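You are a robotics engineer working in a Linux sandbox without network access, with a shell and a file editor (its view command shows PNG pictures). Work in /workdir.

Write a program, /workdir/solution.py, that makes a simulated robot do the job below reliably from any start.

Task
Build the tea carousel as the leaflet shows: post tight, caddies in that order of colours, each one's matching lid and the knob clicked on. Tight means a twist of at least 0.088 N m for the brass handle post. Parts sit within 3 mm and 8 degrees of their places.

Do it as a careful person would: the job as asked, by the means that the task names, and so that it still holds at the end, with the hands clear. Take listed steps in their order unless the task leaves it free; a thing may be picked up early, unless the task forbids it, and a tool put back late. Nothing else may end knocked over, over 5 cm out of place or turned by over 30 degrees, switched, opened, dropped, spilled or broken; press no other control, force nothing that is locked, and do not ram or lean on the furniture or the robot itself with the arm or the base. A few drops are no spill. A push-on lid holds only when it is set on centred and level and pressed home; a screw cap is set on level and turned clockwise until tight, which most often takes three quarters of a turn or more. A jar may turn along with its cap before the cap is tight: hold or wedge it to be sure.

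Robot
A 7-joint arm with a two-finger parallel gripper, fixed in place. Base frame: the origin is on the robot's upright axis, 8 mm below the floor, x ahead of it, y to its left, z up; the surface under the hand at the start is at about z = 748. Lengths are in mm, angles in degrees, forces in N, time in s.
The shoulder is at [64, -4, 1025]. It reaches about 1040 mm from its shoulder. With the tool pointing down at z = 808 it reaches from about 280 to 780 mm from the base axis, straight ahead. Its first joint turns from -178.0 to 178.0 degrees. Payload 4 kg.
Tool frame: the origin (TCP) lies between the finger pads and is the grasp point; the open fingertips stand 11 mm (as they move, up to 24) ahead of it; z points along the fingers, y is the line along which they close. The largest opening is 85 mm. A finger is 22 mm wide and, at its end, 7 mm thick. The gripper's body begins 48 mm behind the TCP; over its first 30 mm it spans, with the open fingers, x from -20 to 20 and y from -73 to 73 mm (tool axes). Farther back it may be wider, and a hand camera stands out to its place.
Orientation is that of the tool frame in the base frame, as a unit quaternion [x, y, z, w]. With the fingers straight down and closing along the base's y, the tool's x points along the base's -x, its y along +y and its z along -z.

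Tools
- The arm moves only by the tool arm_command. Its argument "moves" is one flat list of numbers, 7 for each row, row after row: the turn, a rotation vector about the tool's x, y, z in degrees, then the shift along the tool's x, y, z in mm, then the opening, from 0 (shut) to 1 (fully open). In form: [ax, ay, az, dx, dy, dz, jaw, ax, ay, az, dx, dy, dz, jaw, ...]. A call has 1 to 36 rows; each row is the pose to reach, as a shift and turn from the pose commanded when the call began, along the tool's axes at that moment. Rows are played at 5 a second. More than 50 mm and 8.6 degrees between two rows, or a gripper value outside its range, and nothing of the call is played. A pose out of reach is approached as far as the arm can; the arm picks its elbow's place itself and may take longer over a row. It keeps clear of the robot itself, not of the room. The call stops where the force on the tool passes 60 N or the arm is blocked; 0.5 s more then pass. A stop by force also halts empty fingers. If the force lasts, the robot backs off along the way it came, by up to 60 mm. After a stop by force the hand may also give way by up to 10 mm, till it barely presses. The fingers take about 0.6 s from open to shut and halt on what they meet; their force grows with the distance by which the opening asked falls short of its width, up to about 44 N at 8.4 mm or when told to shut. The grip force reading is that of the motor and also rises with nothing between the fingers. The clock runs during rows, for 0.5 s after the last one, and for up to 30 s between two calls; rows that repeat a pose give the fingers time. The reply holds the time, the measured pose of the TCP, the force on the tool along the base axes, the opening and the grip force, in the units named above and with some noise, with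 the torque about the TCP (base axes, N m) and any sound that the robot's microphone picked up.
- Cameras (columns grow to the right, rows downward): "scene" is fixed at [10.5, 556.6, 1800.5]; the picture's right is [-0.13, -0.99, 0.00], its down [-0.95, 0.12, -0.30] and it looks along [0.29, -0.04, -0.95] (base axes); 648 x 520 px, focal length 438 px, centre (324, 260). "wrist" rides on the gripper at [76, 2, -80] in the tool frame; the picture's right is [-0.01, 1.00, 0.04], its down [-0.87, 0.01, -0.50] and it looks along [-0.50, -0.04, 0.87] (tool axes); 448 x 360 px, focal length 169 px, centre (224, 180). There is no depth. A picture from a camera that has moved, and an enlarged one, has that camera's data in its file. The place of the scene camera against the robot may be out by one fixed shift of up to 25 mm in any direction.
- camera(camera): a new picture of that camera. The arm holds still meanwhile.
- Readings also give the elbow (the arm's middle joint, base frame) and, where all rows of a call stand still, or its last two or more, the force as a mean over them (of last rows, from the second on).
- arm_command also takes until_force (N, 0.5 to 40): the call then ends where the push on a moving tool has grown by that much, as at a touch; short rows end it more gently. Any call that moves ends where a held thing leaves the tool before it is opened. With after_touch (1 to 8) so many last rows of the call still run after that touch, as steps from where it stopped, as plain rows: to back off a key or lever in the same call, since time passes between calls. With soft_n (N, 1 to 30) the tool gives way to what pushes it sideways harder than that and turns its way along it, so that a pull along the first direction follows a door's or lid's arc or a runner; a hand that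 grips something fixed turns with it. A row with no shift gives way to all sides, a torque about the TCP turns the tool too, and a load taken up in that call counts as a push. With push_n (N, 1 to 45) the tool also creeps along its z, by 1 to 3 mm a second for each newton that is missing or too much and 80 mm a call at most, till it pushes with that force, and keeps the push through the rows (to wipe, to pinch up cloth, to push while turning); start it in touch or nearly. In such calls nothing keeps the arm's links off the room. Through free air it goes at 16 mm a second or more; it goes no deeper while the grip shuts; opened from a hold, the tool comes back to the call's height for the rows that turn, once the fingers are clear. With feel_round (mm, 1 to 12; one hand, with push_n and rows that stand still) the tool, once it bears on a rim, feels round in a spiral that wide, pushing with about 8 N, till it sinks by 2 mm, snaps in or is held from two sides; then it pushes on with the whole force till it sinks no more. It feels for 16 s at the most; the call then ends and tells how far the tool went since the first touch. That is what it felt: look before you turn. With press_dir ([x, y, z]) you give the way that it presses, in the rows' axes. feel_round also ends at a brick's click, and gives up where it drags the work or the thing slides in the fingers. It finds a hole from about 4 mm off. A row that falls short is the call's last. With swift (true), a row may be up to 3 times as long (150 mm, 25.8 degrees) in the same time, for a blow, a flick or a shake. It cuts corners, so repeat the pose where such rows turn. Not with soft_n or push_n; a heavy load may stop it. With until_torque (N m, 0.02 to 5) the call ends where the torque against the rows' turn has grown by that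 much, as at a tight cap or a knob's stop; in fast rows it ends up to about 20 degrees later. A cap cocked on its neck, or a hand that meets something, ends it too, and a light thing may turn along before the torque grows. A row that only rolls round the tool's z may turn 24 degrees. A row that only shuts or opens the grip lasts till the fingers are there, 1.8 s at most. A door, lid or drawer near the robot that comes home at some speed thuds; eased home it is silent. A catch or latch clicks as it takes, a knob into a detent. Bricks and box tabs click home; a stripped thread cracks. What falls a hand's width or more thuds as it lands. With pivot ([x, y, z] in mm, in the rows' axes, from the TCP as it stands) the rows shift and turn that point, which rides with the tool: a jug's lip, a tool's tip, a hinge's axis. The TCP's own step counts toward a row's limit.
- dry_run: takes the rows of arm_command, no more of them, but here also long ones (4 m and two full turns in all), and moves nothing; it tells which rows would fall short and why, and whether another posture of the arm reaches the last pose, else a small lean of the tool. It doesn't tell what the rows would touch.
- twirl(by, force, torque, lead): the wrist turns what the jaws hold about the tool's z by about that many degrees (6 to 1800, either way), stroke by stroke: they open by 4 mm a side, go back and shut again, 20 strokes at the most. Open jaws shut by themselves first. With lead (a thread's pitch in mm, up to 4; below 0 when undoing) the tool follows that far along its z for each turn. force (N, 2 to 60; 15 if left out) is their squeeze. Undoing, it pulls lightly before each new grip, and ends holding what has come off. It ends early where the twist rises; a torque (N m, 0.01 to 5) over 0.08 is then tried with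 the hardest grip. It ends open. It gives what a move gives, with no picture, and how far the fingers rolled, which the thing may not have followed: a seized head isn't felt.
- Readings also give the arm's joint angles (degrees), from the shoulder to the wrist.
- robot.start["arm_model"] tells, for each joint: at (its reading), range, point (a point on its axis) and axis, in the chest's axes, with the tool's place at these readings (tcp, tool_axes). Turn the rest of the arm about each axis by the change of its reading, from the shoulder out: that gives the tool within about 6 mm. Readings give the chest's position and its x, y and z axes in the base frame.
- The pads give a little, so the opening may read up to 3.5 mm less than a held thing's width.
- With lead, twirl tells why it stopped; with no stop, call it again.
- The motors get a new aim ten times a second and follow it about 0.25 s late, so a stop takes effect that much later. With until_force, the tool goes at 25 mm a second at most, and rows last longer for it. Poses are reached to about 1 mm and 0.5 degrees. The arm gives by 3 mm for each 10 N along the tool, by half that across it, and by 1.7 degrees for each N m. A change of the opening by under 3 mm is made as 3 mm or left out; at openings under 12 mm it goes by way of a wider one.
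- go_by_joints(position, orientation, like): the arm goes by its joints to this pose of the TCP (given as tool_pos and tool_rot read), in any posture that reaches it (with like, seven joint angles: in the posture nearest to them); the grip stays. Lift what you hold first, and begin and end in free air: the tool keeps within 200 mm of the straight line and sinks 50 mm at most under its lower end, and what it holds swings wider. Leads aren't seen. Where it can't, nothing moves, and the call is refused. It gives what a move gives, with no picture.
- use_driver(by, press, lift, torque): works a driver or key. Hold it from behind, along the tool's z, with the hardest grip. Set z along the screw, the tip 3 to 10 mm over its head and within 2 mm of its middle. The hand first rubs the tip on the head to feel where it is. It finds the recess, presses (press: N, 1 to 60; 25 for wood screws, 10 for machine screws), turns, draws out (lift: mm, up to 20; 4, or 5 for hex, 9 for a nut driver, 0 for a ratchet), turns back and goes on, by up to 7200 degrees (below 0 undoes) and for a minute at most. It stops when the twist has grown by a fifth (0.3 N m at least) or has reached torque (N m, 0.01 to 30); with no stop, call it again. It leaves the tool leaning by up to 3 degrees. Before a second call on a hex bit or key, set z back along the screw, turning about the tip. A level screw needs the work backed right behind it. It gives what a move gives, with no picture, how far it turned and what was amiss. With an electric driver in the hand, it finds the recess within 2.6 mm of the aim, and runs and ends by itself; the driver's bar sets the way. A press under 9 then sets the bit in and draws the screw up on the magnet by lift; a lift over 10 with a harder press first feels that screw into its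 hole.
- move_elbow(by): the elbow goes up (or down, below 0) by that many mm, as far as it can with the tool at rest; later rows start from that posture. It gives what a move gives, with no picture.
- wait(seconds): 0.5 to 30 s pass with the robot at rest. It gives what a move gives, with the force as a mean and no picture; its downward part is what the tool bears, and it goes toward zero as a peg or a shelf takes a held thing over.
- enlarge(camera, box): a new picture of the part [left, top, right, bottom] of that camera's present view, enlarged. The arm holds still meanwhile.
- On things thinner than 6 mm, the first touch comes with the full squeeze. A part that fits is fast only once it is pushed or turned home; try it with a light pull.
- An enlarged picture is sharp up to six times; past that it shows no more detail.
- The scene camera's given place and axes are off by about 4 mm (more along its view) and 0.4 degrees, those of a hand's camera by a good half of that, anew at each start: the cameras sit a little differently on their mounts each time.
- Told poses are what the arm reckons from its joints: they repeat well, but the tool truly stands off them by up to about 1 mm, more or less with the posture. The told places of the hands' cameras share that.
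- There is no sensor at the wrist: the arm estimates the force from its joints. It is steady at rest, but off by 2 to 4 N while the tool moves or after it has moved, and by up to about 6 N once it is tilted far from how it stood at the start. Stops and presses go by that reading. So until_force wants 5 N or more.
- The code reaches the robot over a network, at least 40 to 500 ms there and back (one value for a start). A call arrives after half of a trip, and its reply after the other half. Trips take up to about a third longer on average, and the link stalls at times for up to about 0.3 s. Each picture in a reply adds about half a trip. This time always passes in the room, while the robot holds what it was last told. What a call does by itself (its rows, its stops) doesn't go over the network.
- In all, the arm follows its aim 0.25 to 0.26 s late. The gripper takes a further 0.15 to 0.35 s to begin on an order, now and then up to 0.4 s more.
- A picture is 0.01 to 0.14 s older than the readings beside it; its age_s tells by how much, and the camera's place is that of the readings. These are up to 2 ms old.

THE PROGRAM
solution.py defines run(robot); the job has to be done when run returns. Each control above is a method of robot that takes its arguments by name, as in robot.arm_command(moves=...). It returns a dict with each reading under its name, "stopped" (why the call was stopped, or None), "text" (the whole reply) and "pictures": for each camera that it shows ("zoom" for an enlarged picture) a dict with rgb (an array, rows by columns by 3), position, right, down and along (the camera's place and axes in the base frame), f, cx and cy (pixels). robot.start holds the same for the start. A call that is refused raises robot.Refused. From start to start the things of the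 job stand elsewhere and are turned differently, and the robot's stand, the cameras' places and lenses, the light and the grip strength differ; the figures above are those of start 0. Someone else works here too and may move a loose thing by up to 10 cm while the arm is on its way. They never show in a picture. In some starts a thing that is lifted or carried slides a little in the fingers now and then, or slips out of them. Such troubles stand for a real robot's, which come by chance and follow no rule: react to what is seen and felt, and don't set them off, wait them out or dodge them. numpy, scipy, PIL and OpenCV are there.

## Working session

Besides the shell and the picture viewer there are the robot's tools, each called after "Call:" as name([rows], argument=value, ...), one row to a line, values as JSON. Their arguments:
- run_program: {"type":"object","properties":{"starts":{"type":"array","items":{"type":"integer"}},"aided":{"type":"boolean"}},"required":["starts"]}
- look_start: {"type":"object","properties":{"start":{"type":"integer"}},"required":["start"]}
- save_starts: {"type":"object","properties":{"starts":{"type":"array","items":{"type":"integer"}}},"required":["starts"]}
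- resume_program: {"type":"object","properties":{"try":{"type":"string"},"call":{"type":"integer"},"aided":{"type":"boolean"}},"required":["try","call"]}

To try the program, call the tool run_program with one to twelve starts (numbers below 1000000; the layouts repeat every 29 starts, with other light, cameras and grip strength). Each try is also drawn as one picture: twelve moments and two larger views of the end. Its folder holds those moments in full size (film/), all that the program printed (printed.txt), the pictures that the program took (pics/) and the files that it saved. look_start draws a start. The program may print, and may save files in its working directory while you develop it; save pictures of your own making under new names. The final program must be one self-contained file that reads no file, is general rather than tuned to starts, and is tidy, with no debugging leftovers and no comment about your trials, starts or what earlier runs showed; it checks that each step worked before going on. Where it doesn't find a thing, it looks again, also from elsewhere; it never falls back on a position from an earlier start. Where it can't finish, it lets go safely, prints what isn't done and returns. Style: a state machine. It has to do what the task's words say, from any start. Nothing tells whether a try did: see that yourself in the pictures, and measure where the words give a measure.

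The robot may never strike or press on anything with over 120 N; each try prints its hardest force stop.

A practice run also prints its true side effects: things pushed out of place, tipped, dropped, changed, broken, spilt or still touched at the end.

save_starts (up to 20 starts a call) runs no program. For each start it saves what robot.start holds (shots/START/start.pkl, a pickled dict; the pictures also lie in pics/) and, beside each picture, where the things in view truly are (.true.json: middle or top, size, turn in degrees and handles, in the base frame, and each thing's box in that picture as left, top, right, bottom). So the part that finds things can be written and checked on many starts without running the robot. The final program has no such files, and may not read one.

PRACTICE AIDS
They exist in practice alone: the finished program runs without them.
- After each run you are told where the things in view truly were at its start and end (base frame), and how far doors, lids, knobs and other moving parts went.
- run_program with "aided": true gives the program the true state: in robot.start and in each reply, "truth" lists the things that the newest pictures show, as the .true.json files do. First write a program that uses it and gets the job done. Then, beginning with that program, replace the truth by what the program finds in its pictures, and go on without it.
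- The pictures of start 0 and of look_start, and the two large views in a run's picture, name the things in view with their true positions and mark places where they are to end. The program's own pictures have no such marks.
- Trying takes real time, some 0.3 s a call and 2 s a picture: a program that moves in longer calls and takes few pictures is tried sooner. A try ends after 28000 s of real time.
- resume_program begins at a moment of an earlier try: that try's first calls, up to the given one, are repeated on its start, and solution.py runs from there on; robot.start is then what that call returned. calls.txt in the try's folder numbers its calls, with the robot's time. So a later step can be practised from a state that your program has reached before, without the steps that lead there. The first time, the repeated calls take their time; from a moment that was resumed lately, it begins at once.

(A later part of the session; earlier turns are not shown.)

Call:
run_program(starts=[16,17,18,19,20,21,22,23,24,25])

```text
start 16: the program ran to its end; ended at 1360 s after 690 calls; force stops 0; side effects: none; picture: runs/038_start16/film.png
truly, at the start (base frame, mm): marble carousel foot middle [285.0, 555.0, 784.0], turned 35.0 degrees; steel bearing middle [73.0, 651.0, 748.0], turned 62.0 degrees; wooden turntable middle [169.0, 736.0, 764.0], turned -96.0 degrees; green tea caddy middle [598.0, 288.0, 763.0], turned 44.0 degrees; yellow tea caddy middle [536.0, 391.0, 772.0], turned -36.0 degrees; blue tea caddy middle [419.0, 504.0, 772.0], turned 66.0 degrees; red tea caddy middle [409.0, 252.0, 772.0], turned -109.0 degrees; white tea caddy middle [264.0, 416.0, 772.0], turned 17.0 degrees; black tea caddy middle [411.0, 597.0, 772.0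], turned -11.0 degrees; brass handle post middle [133.0, 580.0, 781.0], turned -7.0 degrees; wooden knob middle [152.0, 511.0, 758.0], turned -16.0 degrees; green caddy lid middle [484.0, 546.0, 751.0], turned -128.0 degrees; yellow caddy lid middle [540.0, 190.0, 743.0], turned 175.0 degrees; blue caddy lid middle [566.0, 501.0, 750.0], turned 22.0 degrees; red caddy lid middle [623.0, 370.0, 751.0], turned -110.0 degrees; white caddy lid middle [483.0, 145.0, 743.0], turned -38.0 degrees
truly, at the end (base frame, mm): wooden turntable middle [285.0, 560.0, 790.0], turned -114.0 degrees; yellow tea caddy middle [227.0, 554.0, 805.0], turned 14.0 degrees; blue tea caddy middle [262.0, 508.0, 805.0], turned 179.0 degrees; red tea caddy middle [318.0, 514.0, 805.0], turned 92.0 degrees; white tea caddy middle [343.0, 566.0, 805.0], turned 36.0 degrees; black tea caddy middle [309.0, 614.0, 805.0], turned 177.0 degrees; brass handle post middle [285.0, 560.0, 849.0], turned -22.0 degrees; wooden knob middle [285.0, 560.0, 892.0], turned 23.0 degrees; green caddy lid middle [250.0, 607.0, 831.0], turned -150.0 degrees; yellow caddy lid middle [227.0, 554.0, 831.0], turned -148.0 degrees; blue caddy lid middle [262.0, 508.0, 831.0], turned 15.0 degrees; red caddy lid middle [318.0, 514.0, 831.0], turned 148.0 degrees; white caddy lid middle [343.0, 566.0, 831.0], turned -4.0 degrees; black caddy lid middle [309.0, 614.0, 831.0], turned 83.0 degrees; tea carousel board middle [322.0, 530.0, 740.0], turned -47.0 degrees; tea carousel leaflet middle [519.0, 792.0, 868.0], turned -40.0 degrees
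Colours, clockwise from above: blue, yellow, green, black, white, red
Setback in MOUNT (bearing): stopped in row 12: the held thing left the tool; the commanded pose is now the measured one
The post took a twist of 0.28 N m.
Setback in MOUNT (green caddy): stopped in row 18: the held thing left the tool; the commanded pose is now the measured one
The carousel is built.

start 17: the program ran to its end; ended at 3769 s after 1272 calls; force stops 0; side effects: none; picture: runs/038_start17/film.png
truly, at the start (base frame, mm): marble carousel foot middle [242.0, 549.0, 784.0], turned -30.0 degrees; steel bearing middle [-42.0, 642.0, 744.0], turned -8.0 degrees; wooden turntable middle [110.0, 712.0, 762.0], turned -25.0 degrees; blue tea caddy middle [338.0, 266.0, 771.0], turned -54.0 degrees; yellow tea caddy middle [423.0, 292.0, 771.0], turned -167.0 degrees; green tea caddy middle [502.0, 444.0, 771.0], turned 95.0 degrees; red tea caddy middle [324.0, 659.0, 771.0], turned -155.0 degrees; white tea caddy middle [468.0, 366.0, 771.0], turned 140.0 degrees; black tea caddy middle [585.0, 338.0, 767.0], turned -157.0 degrees; brass handle post middle [-4.0, 567.0, 748.0], turned -99.0 degrees; wooden knob middle [292.0, 699.0, 756.0], turned -109.0 degrees; blue caddy lid middle [416.0, 401.0, 748.0], turned 53.0 degrees; yellow caddy lid middle [220.0, 377.0, 748.0], turned 94.0 degrees; green caddy lid middle [275.0, 305.0, 748.0], turned -114.0 degrees; red caddy lid middle [395.0, 573.0, 748.0], turned -142.0 degrees; white caddy lid middle [456.0, 257.0, 748.0], turned 135.0 degrees
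truly, at the end (base frame, mm): wooden turntable middle [242.0, 552.0, 791.0], turned -94.0 degrees; blue tea caddy middle [300.0, 580.0, 807.0], turned -43.0 degrees; yellow tea caddy middle [246.0, 616.0, 807.0], turned 170.0 degrees; green tea caddy middle [189.0, 587.0, 807.0], turned -179.0 degrees; red tea caddy middle [185.0, 524.0, 807.0], turned 53.0 degrees; white tea caddy middle [239.0, 488.0, 807.0], turned 47.0 degrees; black tea caddy middle [457.0, 422.0, 771.0], turned 157.0 degrees; brass handle post middle [242.0, 551.0, 856.0], turned 39.0 degrees; wooden knob middle [242.0, 551.0, 902.0], turned -56.0 degrees; blue caddy lid middle [300.0, 580.0, 836.0], turned 77.0 degrees; yellow caddy lid middle [246.0, 616.0, 836.0], turned 17.0 degrees; green caddy lid middle [189.0, 587.0, 836.0], turned -177.0 degrees; red caddy lid middle [396.0, 573.0, 748.0], turned -142.0 degrees; white caddy lid middle [457.0, 258.0, 748.0], turned 135.0 degrees; black caddy lid middle [131.0, 427.0, 746.0], turned 60.0 degrees; tea carousel leaflet middle [552.0, 671.0, 864.0], turned -53.0 degrees
Colours, clockwise from above: green, yellow, blue, black, white, red
The post took a twist of 0.41 N m.
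Setback in PICK (black caddy): the black caddy is not where it was expected
Setback in TURN (blue caddy): the blue caddy has left its ring
Setback in TURN (black caddy): the black caddy has left its ring
Setback in TURN (red caddy): the red caddy has left its ring
Setback in MOUNT (black lid): the black caddy is not where it was expected
Setback in RECOVER (black lid): the arm fell short of its aim
Setback in RECOVER (black lid): the arm fell short of its aim
Setback in RECOVER (black lid): the arm fell short of its aim
Setback in RECOVER (black lid): the arm fell short of its aim
Setback in RECOVER (black lid): the arm fell short of its aim
Setback in RECOVER (black lid): the arm fell short of its aim
Setback in RECOVER (black lid): the arm fell short of its aim
Setback in RECOVER (black lid): the arm fell short of its aim
Setback in RECOVER (black lid): the arm fell short of its aim
Not done: black lid, white lid, red lid

start 18: the program ran to its end; ended at 2194 s after 899 calls; force stops 0; side effects: none; picture: runs/038_start18/film.png
truly, at the start (base frame, mm): marble carousel foot middle [334.0, 560.0, 802.0], turned -49.0 degrees; steel bearing middle [65.0, 662.0, 761.0], turned 147.0 degrees; wooden turntable middle [185.0, 784.0, 780.0], turned 71.0 degrees; red tea caddy middle [504.0, 297.0, 788.0], turned 134.0 degrees; yellow tea caddy middle [525.0, 478.0, 788.0], turned -105.0 degrees; green tea caddy middle [449.0, 498.0, 788.0], turned 6.0 degrees; blue tea caddy middle [658.0, 360.0, 771.0], turned -141.0 degrees; white tea caddy middle [467.0, 629.0, 788.0], turned -142.0 degrees; black tea caddy middle [548.0, 603.0, 786.0], turned -128.0 degrees; brass handle post middle [291.0, 430.0, 769.0], turned 142.0 degrees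; wooden knob middle [224.0, 489.0, 773.0], turned -118.0 degrees; red caddy lid middle [360.0, 696.0, 765.0], turned 5.0 degrees; yellow caddy lid middle [419.0, 362.0, 765.0], turned -59.0 degrees; green caddy lid middle [488.0, 195.0, 756.0], turned 36.0 degrees; blue caddy lid middle [342.0, 367.0, 765.0], turned -56.0 degrees; white caddy lid middle [382.0, 298.0, 765.0], turned 121.0 degrees
truly, at the end (base frame, mm): wooden turntable middle [335.0, 561.0, 809.0], turned -96.0 degrees; red tea caddy middle [387.0, 523.0, 826.0], turned -103.0 degrees; green tea caddy middle [342.0, 625.0, 826.0], turned -109.0 degrees; blue tea caddy middle [282.0, 599.0, 826.0], turned -45.0 degrees; white tea caddy middle [275.0, 534.0, 826.0], turned -165.0 degrees; black tea caddy middle [327.0, 497.0, 826.0], turned -150.0 degrees; brass handle post middle [334.0, 562.0, 875.0], turned -166.0 degrees; wooden knob middle [334.0, 562.0, 922.0], turned -127.0 degrees; red caddy lid middle [387.0, 523.0, 855.0], turned -105.0 degrees; yellow caddy lid middle [394.0, 587.0, 855.0], turned -94.0 degrees; green caddy lid middle [342.0, 625.0, 855.0], turned 61.0 degrees; blue caddy lid middle [282.0, 599.0, 855.0], turned 90.0 degrees; white caddy lid middle [275.0, 534.0, 855.0], turned 148.0 degrees; black caddy lid middle [327.0, 497.0, 855.0], turned 100.0 degrees; tea carousel board middle [307.0, 579.0, 753.0], turned -46.0 degrees; tea carousel leaflet middle [488.0, 832.0, 881.0], turned -48.0 degrees
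Colours, clockwise from above: green, yellow, red, black, white, blue
Setback in MOUNT (turntable): stopped in row 4: the held thing left the tool; the commanded pose is now the measured one
The post took a twist of 0.40 N m.
Setback in LIFT (black caddy): the black caddy slid in the fingers
The carousel is built.

start 19: the program ran to its end; ended at 1547 s after 698 calls; force stops 0; side effects: none; picture: runs/038_start19/film.png
truly, at the start (base frame, mm): marble carousel foot middle [369.0, 500.0, 796.0], turned 39.0 degrees; steel bearing middle [39.0, 644.0, 758.0], turned -18.0 degrees; wooden turntable middle [253.0, 636.0, 775.0], turned -53.0 degrees; blue tea caddy middle [537.0, 133.0, 774.0], turned -27.0 degrees; yellow tea caddy middle [613.0, 205.0, 774.0], turned 8.0 degrees; red tea caddy middle [665.0, 292.0, 774.0], turned -126.0 degrees; green tea caddy middle [495.0, 429.0, 783.0], turned 110.0 degrees; white tea caddy middle [412.0, 353.0, 783.0], turned -130.0 degrees; black tea caddy middle [138.0, 414.0, 778.0], turned 92.0 degrees; brass handle post middle [241.0, 439.0, 765.0], turned 34.0 degrees; wooden knob middle [254.0, 318.0, 769.0], turned 124.0 degrees; blue caddy lid middle [359.0, 210.0, 761.0], turned -19.0 degrees; yellow caddy lid middle [498.0, 247.0, 761.0], turned -25.0 degrees; red caddy lid middle [556.0, 313.0, 761.0], turned -37.0 degrees; green caddy lid middle [335.0, 318.0, 761.0], turned 151.0 degrees; white caddy lid middle [462.0, 81.0, 752.0], turned -19.0 degrees
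truly, at the end (base frame, mm): wooden turntable middle [368.0, 502.0, 803.0], turned 178.0 degrees; blue tea caddy middle [430.0, 500.0, 818.0], turned 47.0 degrees; yellow tea caddy middle [400.0, 554.0, 818.0], turned -8.0 degrees; red tea caddy middle [339.0, 555.0, 818.0], turned 128.0 degrees; green tea caddy middle [308.0, 503.0, 818.0], turned 170.0 degrees; white tea caddy middle [337.0, 450.0, 818.0], turned 154.0 degrees; black tea caddy middle [398.0, 449.0, 818.0], turned -59.0 degrees; brass handle post middle [368.0, 502.0, 864.0], turned 111.0 degrees; wooden knob middle [368.0, 502.0, 909.0], turned -65.0 degrees; blue caddy lid middle [430.0, 500.0, 845.0], turned 143.0 degrees; yellow caddy lid middle [400.0, 554.0, 845.0], turned -40.0 degrees; red caddy lid middle [339.0, 555.0, 845.0], turned -6.0 degrees; green caddy lid middle [308.0, 503.0, 845.0], turned 1.0 degrees; white caddy lid middle [337.0, 450.0, 845.0], turned -82.0 degrees; black caddy lid middle [398.0, 449.0, 845.0], turned -134.0 degrees; tea carousel board middle [323.0, 457.0, 749.0], turned -52.0 degrees
Colours, clockwise from above: red, yellow, blue, black, white, green
The post took a twist of 0.32 N m.
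The carousel is built.

start 20: the program ran to its end; ended at 1462 s after 715 calls; force stops 0; side effects: none; picture: runs/038_start20/film.png
truly, at the start (base frame, mm): marble carousel foot middle [612.0, 375.0, 785.0], turned 29.0 degrees; steel bearing middle [395.0, 613.0, 743.0], turned -23.0 degrees; wooden turntable middle [536.0, 565.0, 763.0], turned -34.0 degrees; green tea caddy middle [537.0, -31.0, 763.0], turned -93.0 degrees; yellow tea caddy middle [650.0, 141.0, 771.0], turned -167.0 degrees; red tea caddy middle [487.0, 207.0, 771.0], turned 144.0 degrees; blue tea caddy middle [427.0, 141.0, 771.0], turned 7.0 degrees; white tea caddy middle [695.0, 234.0, 771.0], turned -146.0 degrees; black tea caddy middle [688.0, 73.0, 771.0], turned -125.0 degrees; brass handle post middle [425.0, 442.0, 752.0], turned -88.0 degrees; wooden knob middle [357.0, 554.0, 756.0], turned 44.0 degrees; green caddy lid middle [550.0, 266.0, 747.0], turned -101.0 degrees; yellow caddy lid middle [620.0, -13.0, 739.0], turned -14.0 degrees; red caddy lid middle [379.0, 314.0, 747.0], turned -162.0 degrees; blue caddy lid middle [447.0, 14.0, 745.0], turned 0.0 degrees; white caddy lid middle [420.0, 204.0, 747.0], turned 172.0 degrees
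truly, at the end (base frame, mm): wooden turntable middle [613.0, 376.0, 793.0], turned 137.0 degrees; green tea caddy middle [661.0, 330.0, 810.0], turned -98.0 degrees; yellow tea caddy middle [677.0, 395.0, 810.0], turned 37.0 degrees; red tea caddy middle [629.0, 441.0, 810.0], turned 65.0 degrees; blue tea caddy middle [566.0, 422.0, 810.0], turned 172.0 degrees; white tea caddy middle [549.0, 358.0, 810.0], turned 32.0 degrees; black tea caddy middle [597.0, 312.0, 810.0], turned 172.0 degrees; brass handle post middle [613.0, 376.0, 860.0], turned -64.0 degrees; wooden knob middle [613.0, 376.0, 909.0], turned 58.0 degrees; green caddy lid middle [661.0, 330.0, 840.0], turned -173.0 degrees; yellow caddy lid middle [677.0, 395.0, 840.0], turned 64.0 degrees; red caddy lid middle [629.0, 441.0, 840.0], turned 111.0 degrees; blue caddy lid middle [566.0, 422.0, 840.0], turned 122.0 degrees; white caddy lid middle [549.0, 358.0, 840.0], turned 144.0 degrees; black caddy lid middle [597.0, 312.0, 840.0], turned 81.0 degrees; tea carousel board middle [534.0, 356.0, 735.0], turned -85.0 degrees
Colours, clockwise from above: red, yellow, green, black, white, blue
The post took a twist of 0.42 N m.
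The carousel is built.

start 21: the program ran to its end; ended at 1646 s after 723 calls; force stops 0; side effects: none; picture: runs/038_start21/film.png
truly, at the start (base frame, mm): marble carousel foot middle [237.0, 556.0, 791.0], turned -40.0 degrees; steel bearing middle [-69.0, 653.0, 754.0], turned 162.0 degrees; wooden turntable middle [98.0, 734.0, 771.0], turned 38.0 degrees; green tea caddy middle [534.0, 283.0, 770.0], turned -27.0 degrees; yellow tea caddy middle [250.0, 380.0, 778.0], turned 8.0 degrees; blue tea caddy middle [334.0, 392.0, 778.0], turned -149.0 degrees; red tea caddy middle [378.0, 515.0, 778.0], turned -6.0 degrees; white tea caddy middle [209.0, 338.0, 778.0], turned -136.0 degrees; black tea caddy middle [458.0, 460.0, 778.0], turned 159.0 degrees; brass handle post middle [1.0, 556.0, 761.0], turned 81.0 degrees; wooden knob middle [101.0, 528.0, 765.0], turned 70.0 degrees; green caddy lid middle [164.0, 381.0, 757.0], turned 179.0 degrees; yellow caddy lid middle [370.0, 163.0, 753.0], turned 65.0 degrees; blue caddy lid middle [64.0, 457.0, 756.0], turned 55.0 degrees; red caddy lid middle [403.0, 247.0, 757.0], turned 97.0 degrees; white caddy lid middle [302.0, 267.0, 757.0], turned 103.0 degrees
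truly, at the end (base frame, mm): wooden turntable middle [232.0, 563.0, 797.0], turned 17.0 degrees; green tea caddy middle [189.0, 604.0, 813.0], turned -38.0 degrees; yellow tea caddy middle [175.0, 547.0, 813.0], turned 130.0 degrees; blue tea caddy middle [218.0, 506.0, 813.0], turned -74.0 degrees; red tea caddy middle [274.0, 523.0, 813.0], turned 146.0 degrees; white tea caddy middle [288.0, 580.0, 813.0], turned -135.0 degrees; black tea caddy middle [246.0, 620.0, 813.0], turned -110.0 degrees; brass handle post middle [232.0, 563.0, 857.0], turned 57.0 degrees; wooden knob middle [232.0, 563.0, 901.0], turned -25.0 degrees; green caddy lid middle [189.0, 604.0, 839.0], turned -4.0 degrees; yellow caddy lid middle [175.0, 547.0, 839.0], turned 140.0 degrees; blue caddy lid middle [218.0, 506.0, 839.0], turned -75.0 degrees; red caddy lid middle [274.0, 523.0, 839.0], turned -71.0 degrees; white caddy lid middle [288.0, 580.0, 839.0], turned -157.0 degrees; black caddy lid middle [246.0, 620.0, 839.0], turned 131.0 degrees; tea carousel board middle [229.0, 529.0, 746.0], turned -44.0 degrees
Colours, clockwise from above: blue, yellow, green, black, white, red
The post took a twist of 0.24 N m.
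The carousel is built.

start 22: the program ran to its end; ended at 1739 s after 795 calls; force stops 0; side effects: none; picture: runs/038_start22/film.png
truly, at the start (base frame, mm): marble carousel foot middle [255.0, 632.0, 790.0], turned -33.0 degrees; steel bearing middle [-87.0, 684.0, 753.0], turned -122.0 degrees; wooden turntable middle [92.0, 835.0, 770.0], turned -19.0 degrees; green tea caddy middle [379.0, 239.0, 769.0], turned 110.0 degrees; yellow tea caddy middle [473.0, 438.0, 778.0], turned -106.0 degrees; blue tea caddy middle [404.0, 592.0, 778.0], turned -149.0 degrees; red tea caddy middle [528.0, 510.0, 778.0], turned 164.0 degrees; white tea caddy middle [410.0, 403.0, 778.0], turned -145.0 degrees; black tea caddy middle [587.0, 421.0, 769.0], turned -68.0 degrees; brass handle post middle [4.0, 573.0, 756.0], turned -87.0 degrees; wooden knob middle [96.0, 563.0, 764.0], turned 15.0 degrees; green caddy lid middle [294.0, 524.0, 757.0], turned -161.0 degrees; yellow caddy lid middle [191.0, 475.0, 757.0], turned 73.0 degrees; blue caddy lid middle [369.0, 462.0, 757.0], turned -119.0 degrees; red caddy lid middle [540.0, 362.0, 748.0], turned 164.0 degrees; white caddy lid middle [182.0, 424.0, 753.0], turned 136.0 degrees
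truly, at the end (base frame, mm): wooden turntable middle [255.0, 634.0, 797.0], turned -132.0 degrees; yellow tea caddy middle [295.0, 678.0, 812.0], turned 83.0 degrees; blue tea caddy middle [238.0, 691.0, 812.0], turned -166.0 degrees; red tea caddy middle [197.0, 647.0, 812.0], turned 46.0 degrees; white tea caddy middle [215.0, 591.0, 812.0], turned 96.0 degrees; black tea caddy middle [273.0, 579.0, 812.0], turned 38.0 degrees; brass handle post middle [254.0, 634.0, 856.0], turned 27.0 degrees; wooden knob middle [254.0, 634.0, 900.0], turned 119.0 degrees; green caddy lid middle [313.0, 622.0, 838.0], turned -141.0 degrees; yellow caddy lid middle [295.0, 678.0, 838.0], turned 170.0 degrees; blue caddy lid middle [238.0, 691.0, 838.0], turned -178.0 degrees; red caddy lid middle [197.0, 647.0, 838.0], turned 19.0 degrees; white caddy lid middle [215.0, 591.0, 838.0], turned -83.0 degrees; black caddy lid middle [273.0, 579.0, 838.0], turned 97.0 degrees; tea carousel board middle [223.0, 610.0, 745.0], turned -40.0 degrees; tea carousel leaflet middle [416.0, 867.0, 874.0], turned -44.0 degrees
Colours, clockwise from above: blue, yellow, green, black, white, red
Setback in LIFT (turntable): the turntable slipped out of the fingers
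The post took a twist of 0.16 N m.
The carousel is built.

start 23: the program ran to its end; ended at 2392 s after 1087 calls; force stops 0; side effects: none; picture: runs/038_start23/film.png
truly, at the start (base frame, mm): marble carousel foot middle [268.0, 579.0, 799.0], turned -44.0 degrees; steel bearing middle [-79.0, 772.0, 757.0], turned -172.0 degrees; wooden turntable middle [153.0, 785.0, 778.0], turned 179.0 degrees; green tea caddy middle [246.0, 382.0, 786.0], turned 80.0 degrees; yellow tea caddy middle [588.0, 359.0, 777.0], turned 108.0 degrees; blue tea caddy middle [366.0, 550.0, 786.0], turned 127.0 degrees; red tea caddy middle [404.0, 433.0, 786.0], turned 173.0 degrees; white tea caddy middle [332.0, 754.0, 769.0], turned 126.0 degrees; black tea caddy middle [465.0, 244.0, 777.0], turned 26.0 degrees; brass handle post middle [7.0, 647.0, 767.0], turned -72.0 degrees; wooden knob middle [66.0, 677.0, 772.0], turned 92.0 degrees; green caddy lid middle [114.0, 531.0, 764.0], turned 150.0 degrees; yellow caddy lid middle [403.0, 192.0, 755.0], turned 111.0 degrees; blue caddy lid middle [159.0, 448.0, 764.0], turned 34.0 degrees; red caddy lid middle [481.0, 539.0, 762.0], turned 37.0 degrees; white caddy lid middle [521.0, 426.0, 764.0], turned 110.0 degrees
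truly, at the end (base frame, mm): wooden turntable middle [269.0, 581.0, 805.0], turned 81.0 degrees; green tea caddy middle [316.0, 542.0, 821.0], turned -141.0 degrees; yellow tea caddy middle [326.0, 602.0, 821.0], turned 39.0 degrees; blue tea caddy middle [280.0, 641.0, 821.0], turned -93.0 degrees; red tea caddy middle [221.0, 619.0, 821.0], turned 141.0 degrees; white tea caddy middle [213.0, 559.0, 821.0], turned 132.0 degrees; black tea caddy middle [259.0, 521.0, 821.0], turned 148.0 degrees; brass handle post middle [269.0, 581.0, 867.0], turned -20.0 degrees; wooden knob middle [269.0, 581.0, 912.0], turned 127.0 degrees; green caddy lid middle [316.0, 542.0, 848.0], turned -67.0 degrees; yellow caddy lid middle [326.0, 602.0, 848.0], turned -2.0 degrees; blue caddy lid middle [280.0, 641.0, 848.0], turned -103.0 degrees; red caddy lid middle [221.0, 619.0, 848.0], turned 15.0 degrees; white caddy lid middle [213.0, 559.0, 848.0], turned -122.0 degrees; black caddy lid middle [259.0, 521.0, 848.0], turned 72.0 degrees; tea carousel board middle [246.0, 576.0, 752.0], turned -51.0 degrees
Colours, clockwise from above: blue, yellow, green, black, white, red
Setback in PUT_ASIDE (post): stopped in row 6: the held thing left the tool; the commanded pose is now the measured one
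Setback in PUT_ASIDE (post): stopped in row 5: the held thing left the tool; the commanded pose is now the measured one
The post took a twist of 0.50 N m.
The carousel is built.

start 24: the program ran to its end; ended at 1503 s after 712 calls; force stops 0; side effects: none; picture: runs/038_start24/film.png
truly, at the start (base frame, mm): marble carousel foot middle [401.0, 643.0, 795.0], turned 106.0 degrees; steel bearing middle [68.0, 766.0, 759.0], turned 152.0 degrees; wooden turntable middle [221.0, 803.0, 776.0], turned -59.0 degrees; blue tea caddy middle [547.0, 516.0, 783.0], turned 66.0 degrees; yellow tea caddy middle [458.0, 200.0, 774.0], turned -20.0 degrees; green tea caddy middle [684.0, 356.0, 774.0], turned -26.0 degrees; red tea caddy middle [568.0, 290.0, 774.0], turned 72.0 degrees; white tea caddy middle [268.0, 459.0, 783.0], turned -149.0 degrees; black tea caddy middle [465.0, 438.0, 783.0], turned 146.0 degrees; brass handle post middle [126.0, 589.0, 762.0], turned 136.0 degrees; wooden knob middle [149.0, 641.0, 770.0], turned 118.0 degrees; blue caddy lid middle [218.0, 547.0, 762.0], turned -154.0 degrees; yellow caddy lid middle [392.0, 267.0, 759.0], turned -35.0 degrees; green caddy lid middle [388.0, 453.0, 762.0], turned 124.0 degrees; red caddy lid middle [496.0, 255.0, 760.0], turned 139.0 degrees; white caddy lid middle [504.0, 339.0, 762.0], turned -113.0 degrees
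truly, at the end (base frame, mm): wooden turntable middle [377.0, 599.0, 801.0], turned -11.0 degrees; blue tea caddy middle [433.0, 587.0, 816.0], turned 99.0 degrees; yellow tea caddy middle [416.0, 641.0, 816.0], turned 100.0 degrees; green tea caddy middle [359.0, 654.0, 816.0], turned -114.0 degrees; red tea caddy middle [321.0, 611.0, 816.0], turned 102.0 degrees; white tea caddy middle [339.0, 557.0, 816.0], turned -132.0 degrees; black tea caddy middle [395.0, 545.0, 816.0], turned 71.0 degrees; brass handle post middle [377.0, 599.0, 860.0], turned 157.0 degrees; wooden knob middle [377.0, 599.0, 902.0], turned 147.0 degrees; blue caddy lid middle [433.0, 587.0, 842.0], turned 150.0 degrees; yellow caddy lid middle [416.0, 641.0, 842.0], turned 120.0 degrees; green caddy lid middle [359.0, 654.0, 842.0], turned 143.0 degrees; red caddy lid middle [321.0, 611.0, 842.0], turned -129.0 degrees; white caddy lid middle [339.0, 557.0, 842.0], turned -140.0 degrees; black caddy lid middle [395.0, 545.0, 842.0], turned -60.0 degrees; tea carousel board middle [344.0, 588.0, 751.0], turned -51.0 degrees
Colours, clockwise from above: green, yellow, blue, black, white, red
The post took a twist of 0.40 N m.
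The carousel is built.

start 25: the program ran to its end; ended at 1479 s after 719 calls; force stops 0; side effects: none; picture: runs/038_start25/film.png
truly, at the start (base frame, mm): marble carousel foot middle [311.0, 664.0, 787.0], turned -59.0 degrees; steel bearing middle [-11.0, 787.0, 749.0], turned 65.0 degrees; wooden turntable middle [191.0, 819.0, 766.0], turned 8.0 degrees; blue tea caddy middle [457.0, 572.0, 774.0], turned -162.0 degrees; yellow tea caddy middle [519.0, 503.0, 774.0], turned -134.0 degrees; green tea caddy middle [568.0, 344.0, 765.0], turned -32.0 degrees; red tea caddy middle [502.0, 417.0, 774.0], turned 179.0 degrees; white tea caddy middle [438.0, 485.0, 774.0], turned 139.0 degrees; black tea caddy middle [407.0, 727.0, 774.0], turned 138.0 degrees; brass handle post middle [93.0, 613.0, 747.0], turned -130.0 degrees; wooden knob middle [151.0, 635.0, 760.0], turned -88.0 degrees; blue caddy lid middle [327.0, 441.0, 752.0], turned -83.0 degrees; yellow caddy lid middle [367.0, 317.0, 752.0], turned -116.0 degrees; green caddy lid middle [373.0, 482.0, 752.0], turned -144.0 degrees; red caddy lid middle [386.0, 406.0, 752.0], turned -65.0 degrees; white caddy lid middle [656.0, 426.0, 744.0], turned 19.0 degrees
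truly, at the end (base frame, mm): wooden turntable middle [297.0, 632.0, 794.0], turned -4.0 degrees; yellow tea caddy middle [332.0, 682.0, 810.0], turned -171.0 degrees; green tea caddy middle [271.0, 687.0, 810.0], turned -132.0 degrees; red tea caddy middle [236.0, 636.0, 810.0], turned -114.0 degrees; white tea caddy middle [263.0, 581.0, 810.0], turned 163.0 degrees; black tea caddy middle [324.0, 577.0, 810.0], turned 163.0 degrees; brass handle post middle [297.0, 631.0, 856.0], turned -72.0 degrees; wooden knob middle [297.0, 631.0, 901.0], turned 8.0 degrees; blue caddy lid middle [357.0, 627.0, 838.0], turned 78.0 degrees; yellow caddy lid middle [332.0, 682.0, 837.0], turned -106.0 degrees; green caddy lid middle [271.0, 687.0, 837.0], turned -102.0 degrees; red caddy lid middle [236.0, 637.0, 838.0], turned 143.0 degrees; white caddy lid middle [262.0, 581.0, 838.0], turned 45.0 degrees; black caddy lid middle [324.0, 577.0, 837.0], turned 178.0 degrees; tea carousel board middle [304.0, 624.0, 740.0], turned -51.0 degrees; tea carousel leaflet middle [502.0, 895.0, 869.0], turned -44.0 degrees
Colours, clockwise from above: green, yellow, blue, black, white, red
The post took a twist of 0.41 N m.
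Setback in PICK (green caddy): the green caddy is not where it was expected
The carousel is built.
```

```bash
cd /workdir && cmp solution.py tmp/final_a.py && ls runs | tail -12 && ls runs/038_start17 runs/038_start17/film && cat runs/038_start17/printed.txt | head -80 && wc -l runs/038_start17/calls.txt && ls runs/038_start17/pics | wc -l
```

```text
037_start98
037_start99
038_start16
038_start17
038_start18
038_start19
038_start20
038_start21
038_start22
038_start23
038_start24
038_start25
runs/038_start17:
calls.txt
film
film.png
pics
printed.txt
solution.py

runs/038_start17/film:
00_0s.png
01_83s.png
02_206s.png
03_375s.png
04_582s.png
05_1188s.png
06_1461s.png
07_1903s.png
08_2263s.png
09_2663s.png
10_3406s.png
11_3769s.png
Colours, clockwise from above: green, yellow, blue, black, white, red
The post took a twist of 0.41 N m.
Setback in PICK (black caddy): the black caddy is not where it was expected
Setback in TURN (blue caddy): the blue caddy has left its ring
Setback in TURN (black caddy): the black caddy has left its ring
Setback in TURN (red caddy): the red caddy has left its ring
Setback in MOUNT (black lid): the black caddy is not where it was expected
Setback in RECOVER (black lid): the arm fell short of its aim
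Setback in RECOVER (black lid): the arm fell short of its aim
Setback in RECOVER (black lid): the arm fell short of its aim
Setback in RECOVER (black lid): the arm fell short of its aim
Setback in RECOVER (black lid): the arm fell short of its aim
Setback in RECOVER (black lid): the arm fell short of its aim
Setback in RECOVER (black lid): the arm fell short of its aim
Setback in RECOVER (black lid): the arm fell short of its aim
Setback in RECOVER (black lid): the arm fell short of its aim
Not done: black lid, white lid, red lid
1272 runs/038_start17/calls.txt
1012
```

```bash
cd /workdir && wc -l src/*.py
```

```text
   135 src/a_base.py
   134 src/b_arm.py
   250 src/c_shapes.py
   189 src/d_view.py
   141 src/d_zfind.py
    60 src/e_eye.py
   117 src/f_leaflet.py
   211 src/g_bench.py
   252 src/h_plan.py
   196 src/i_hand.py
   310 src/j_look.py
   420 src/k_job.py
  2415 total
```

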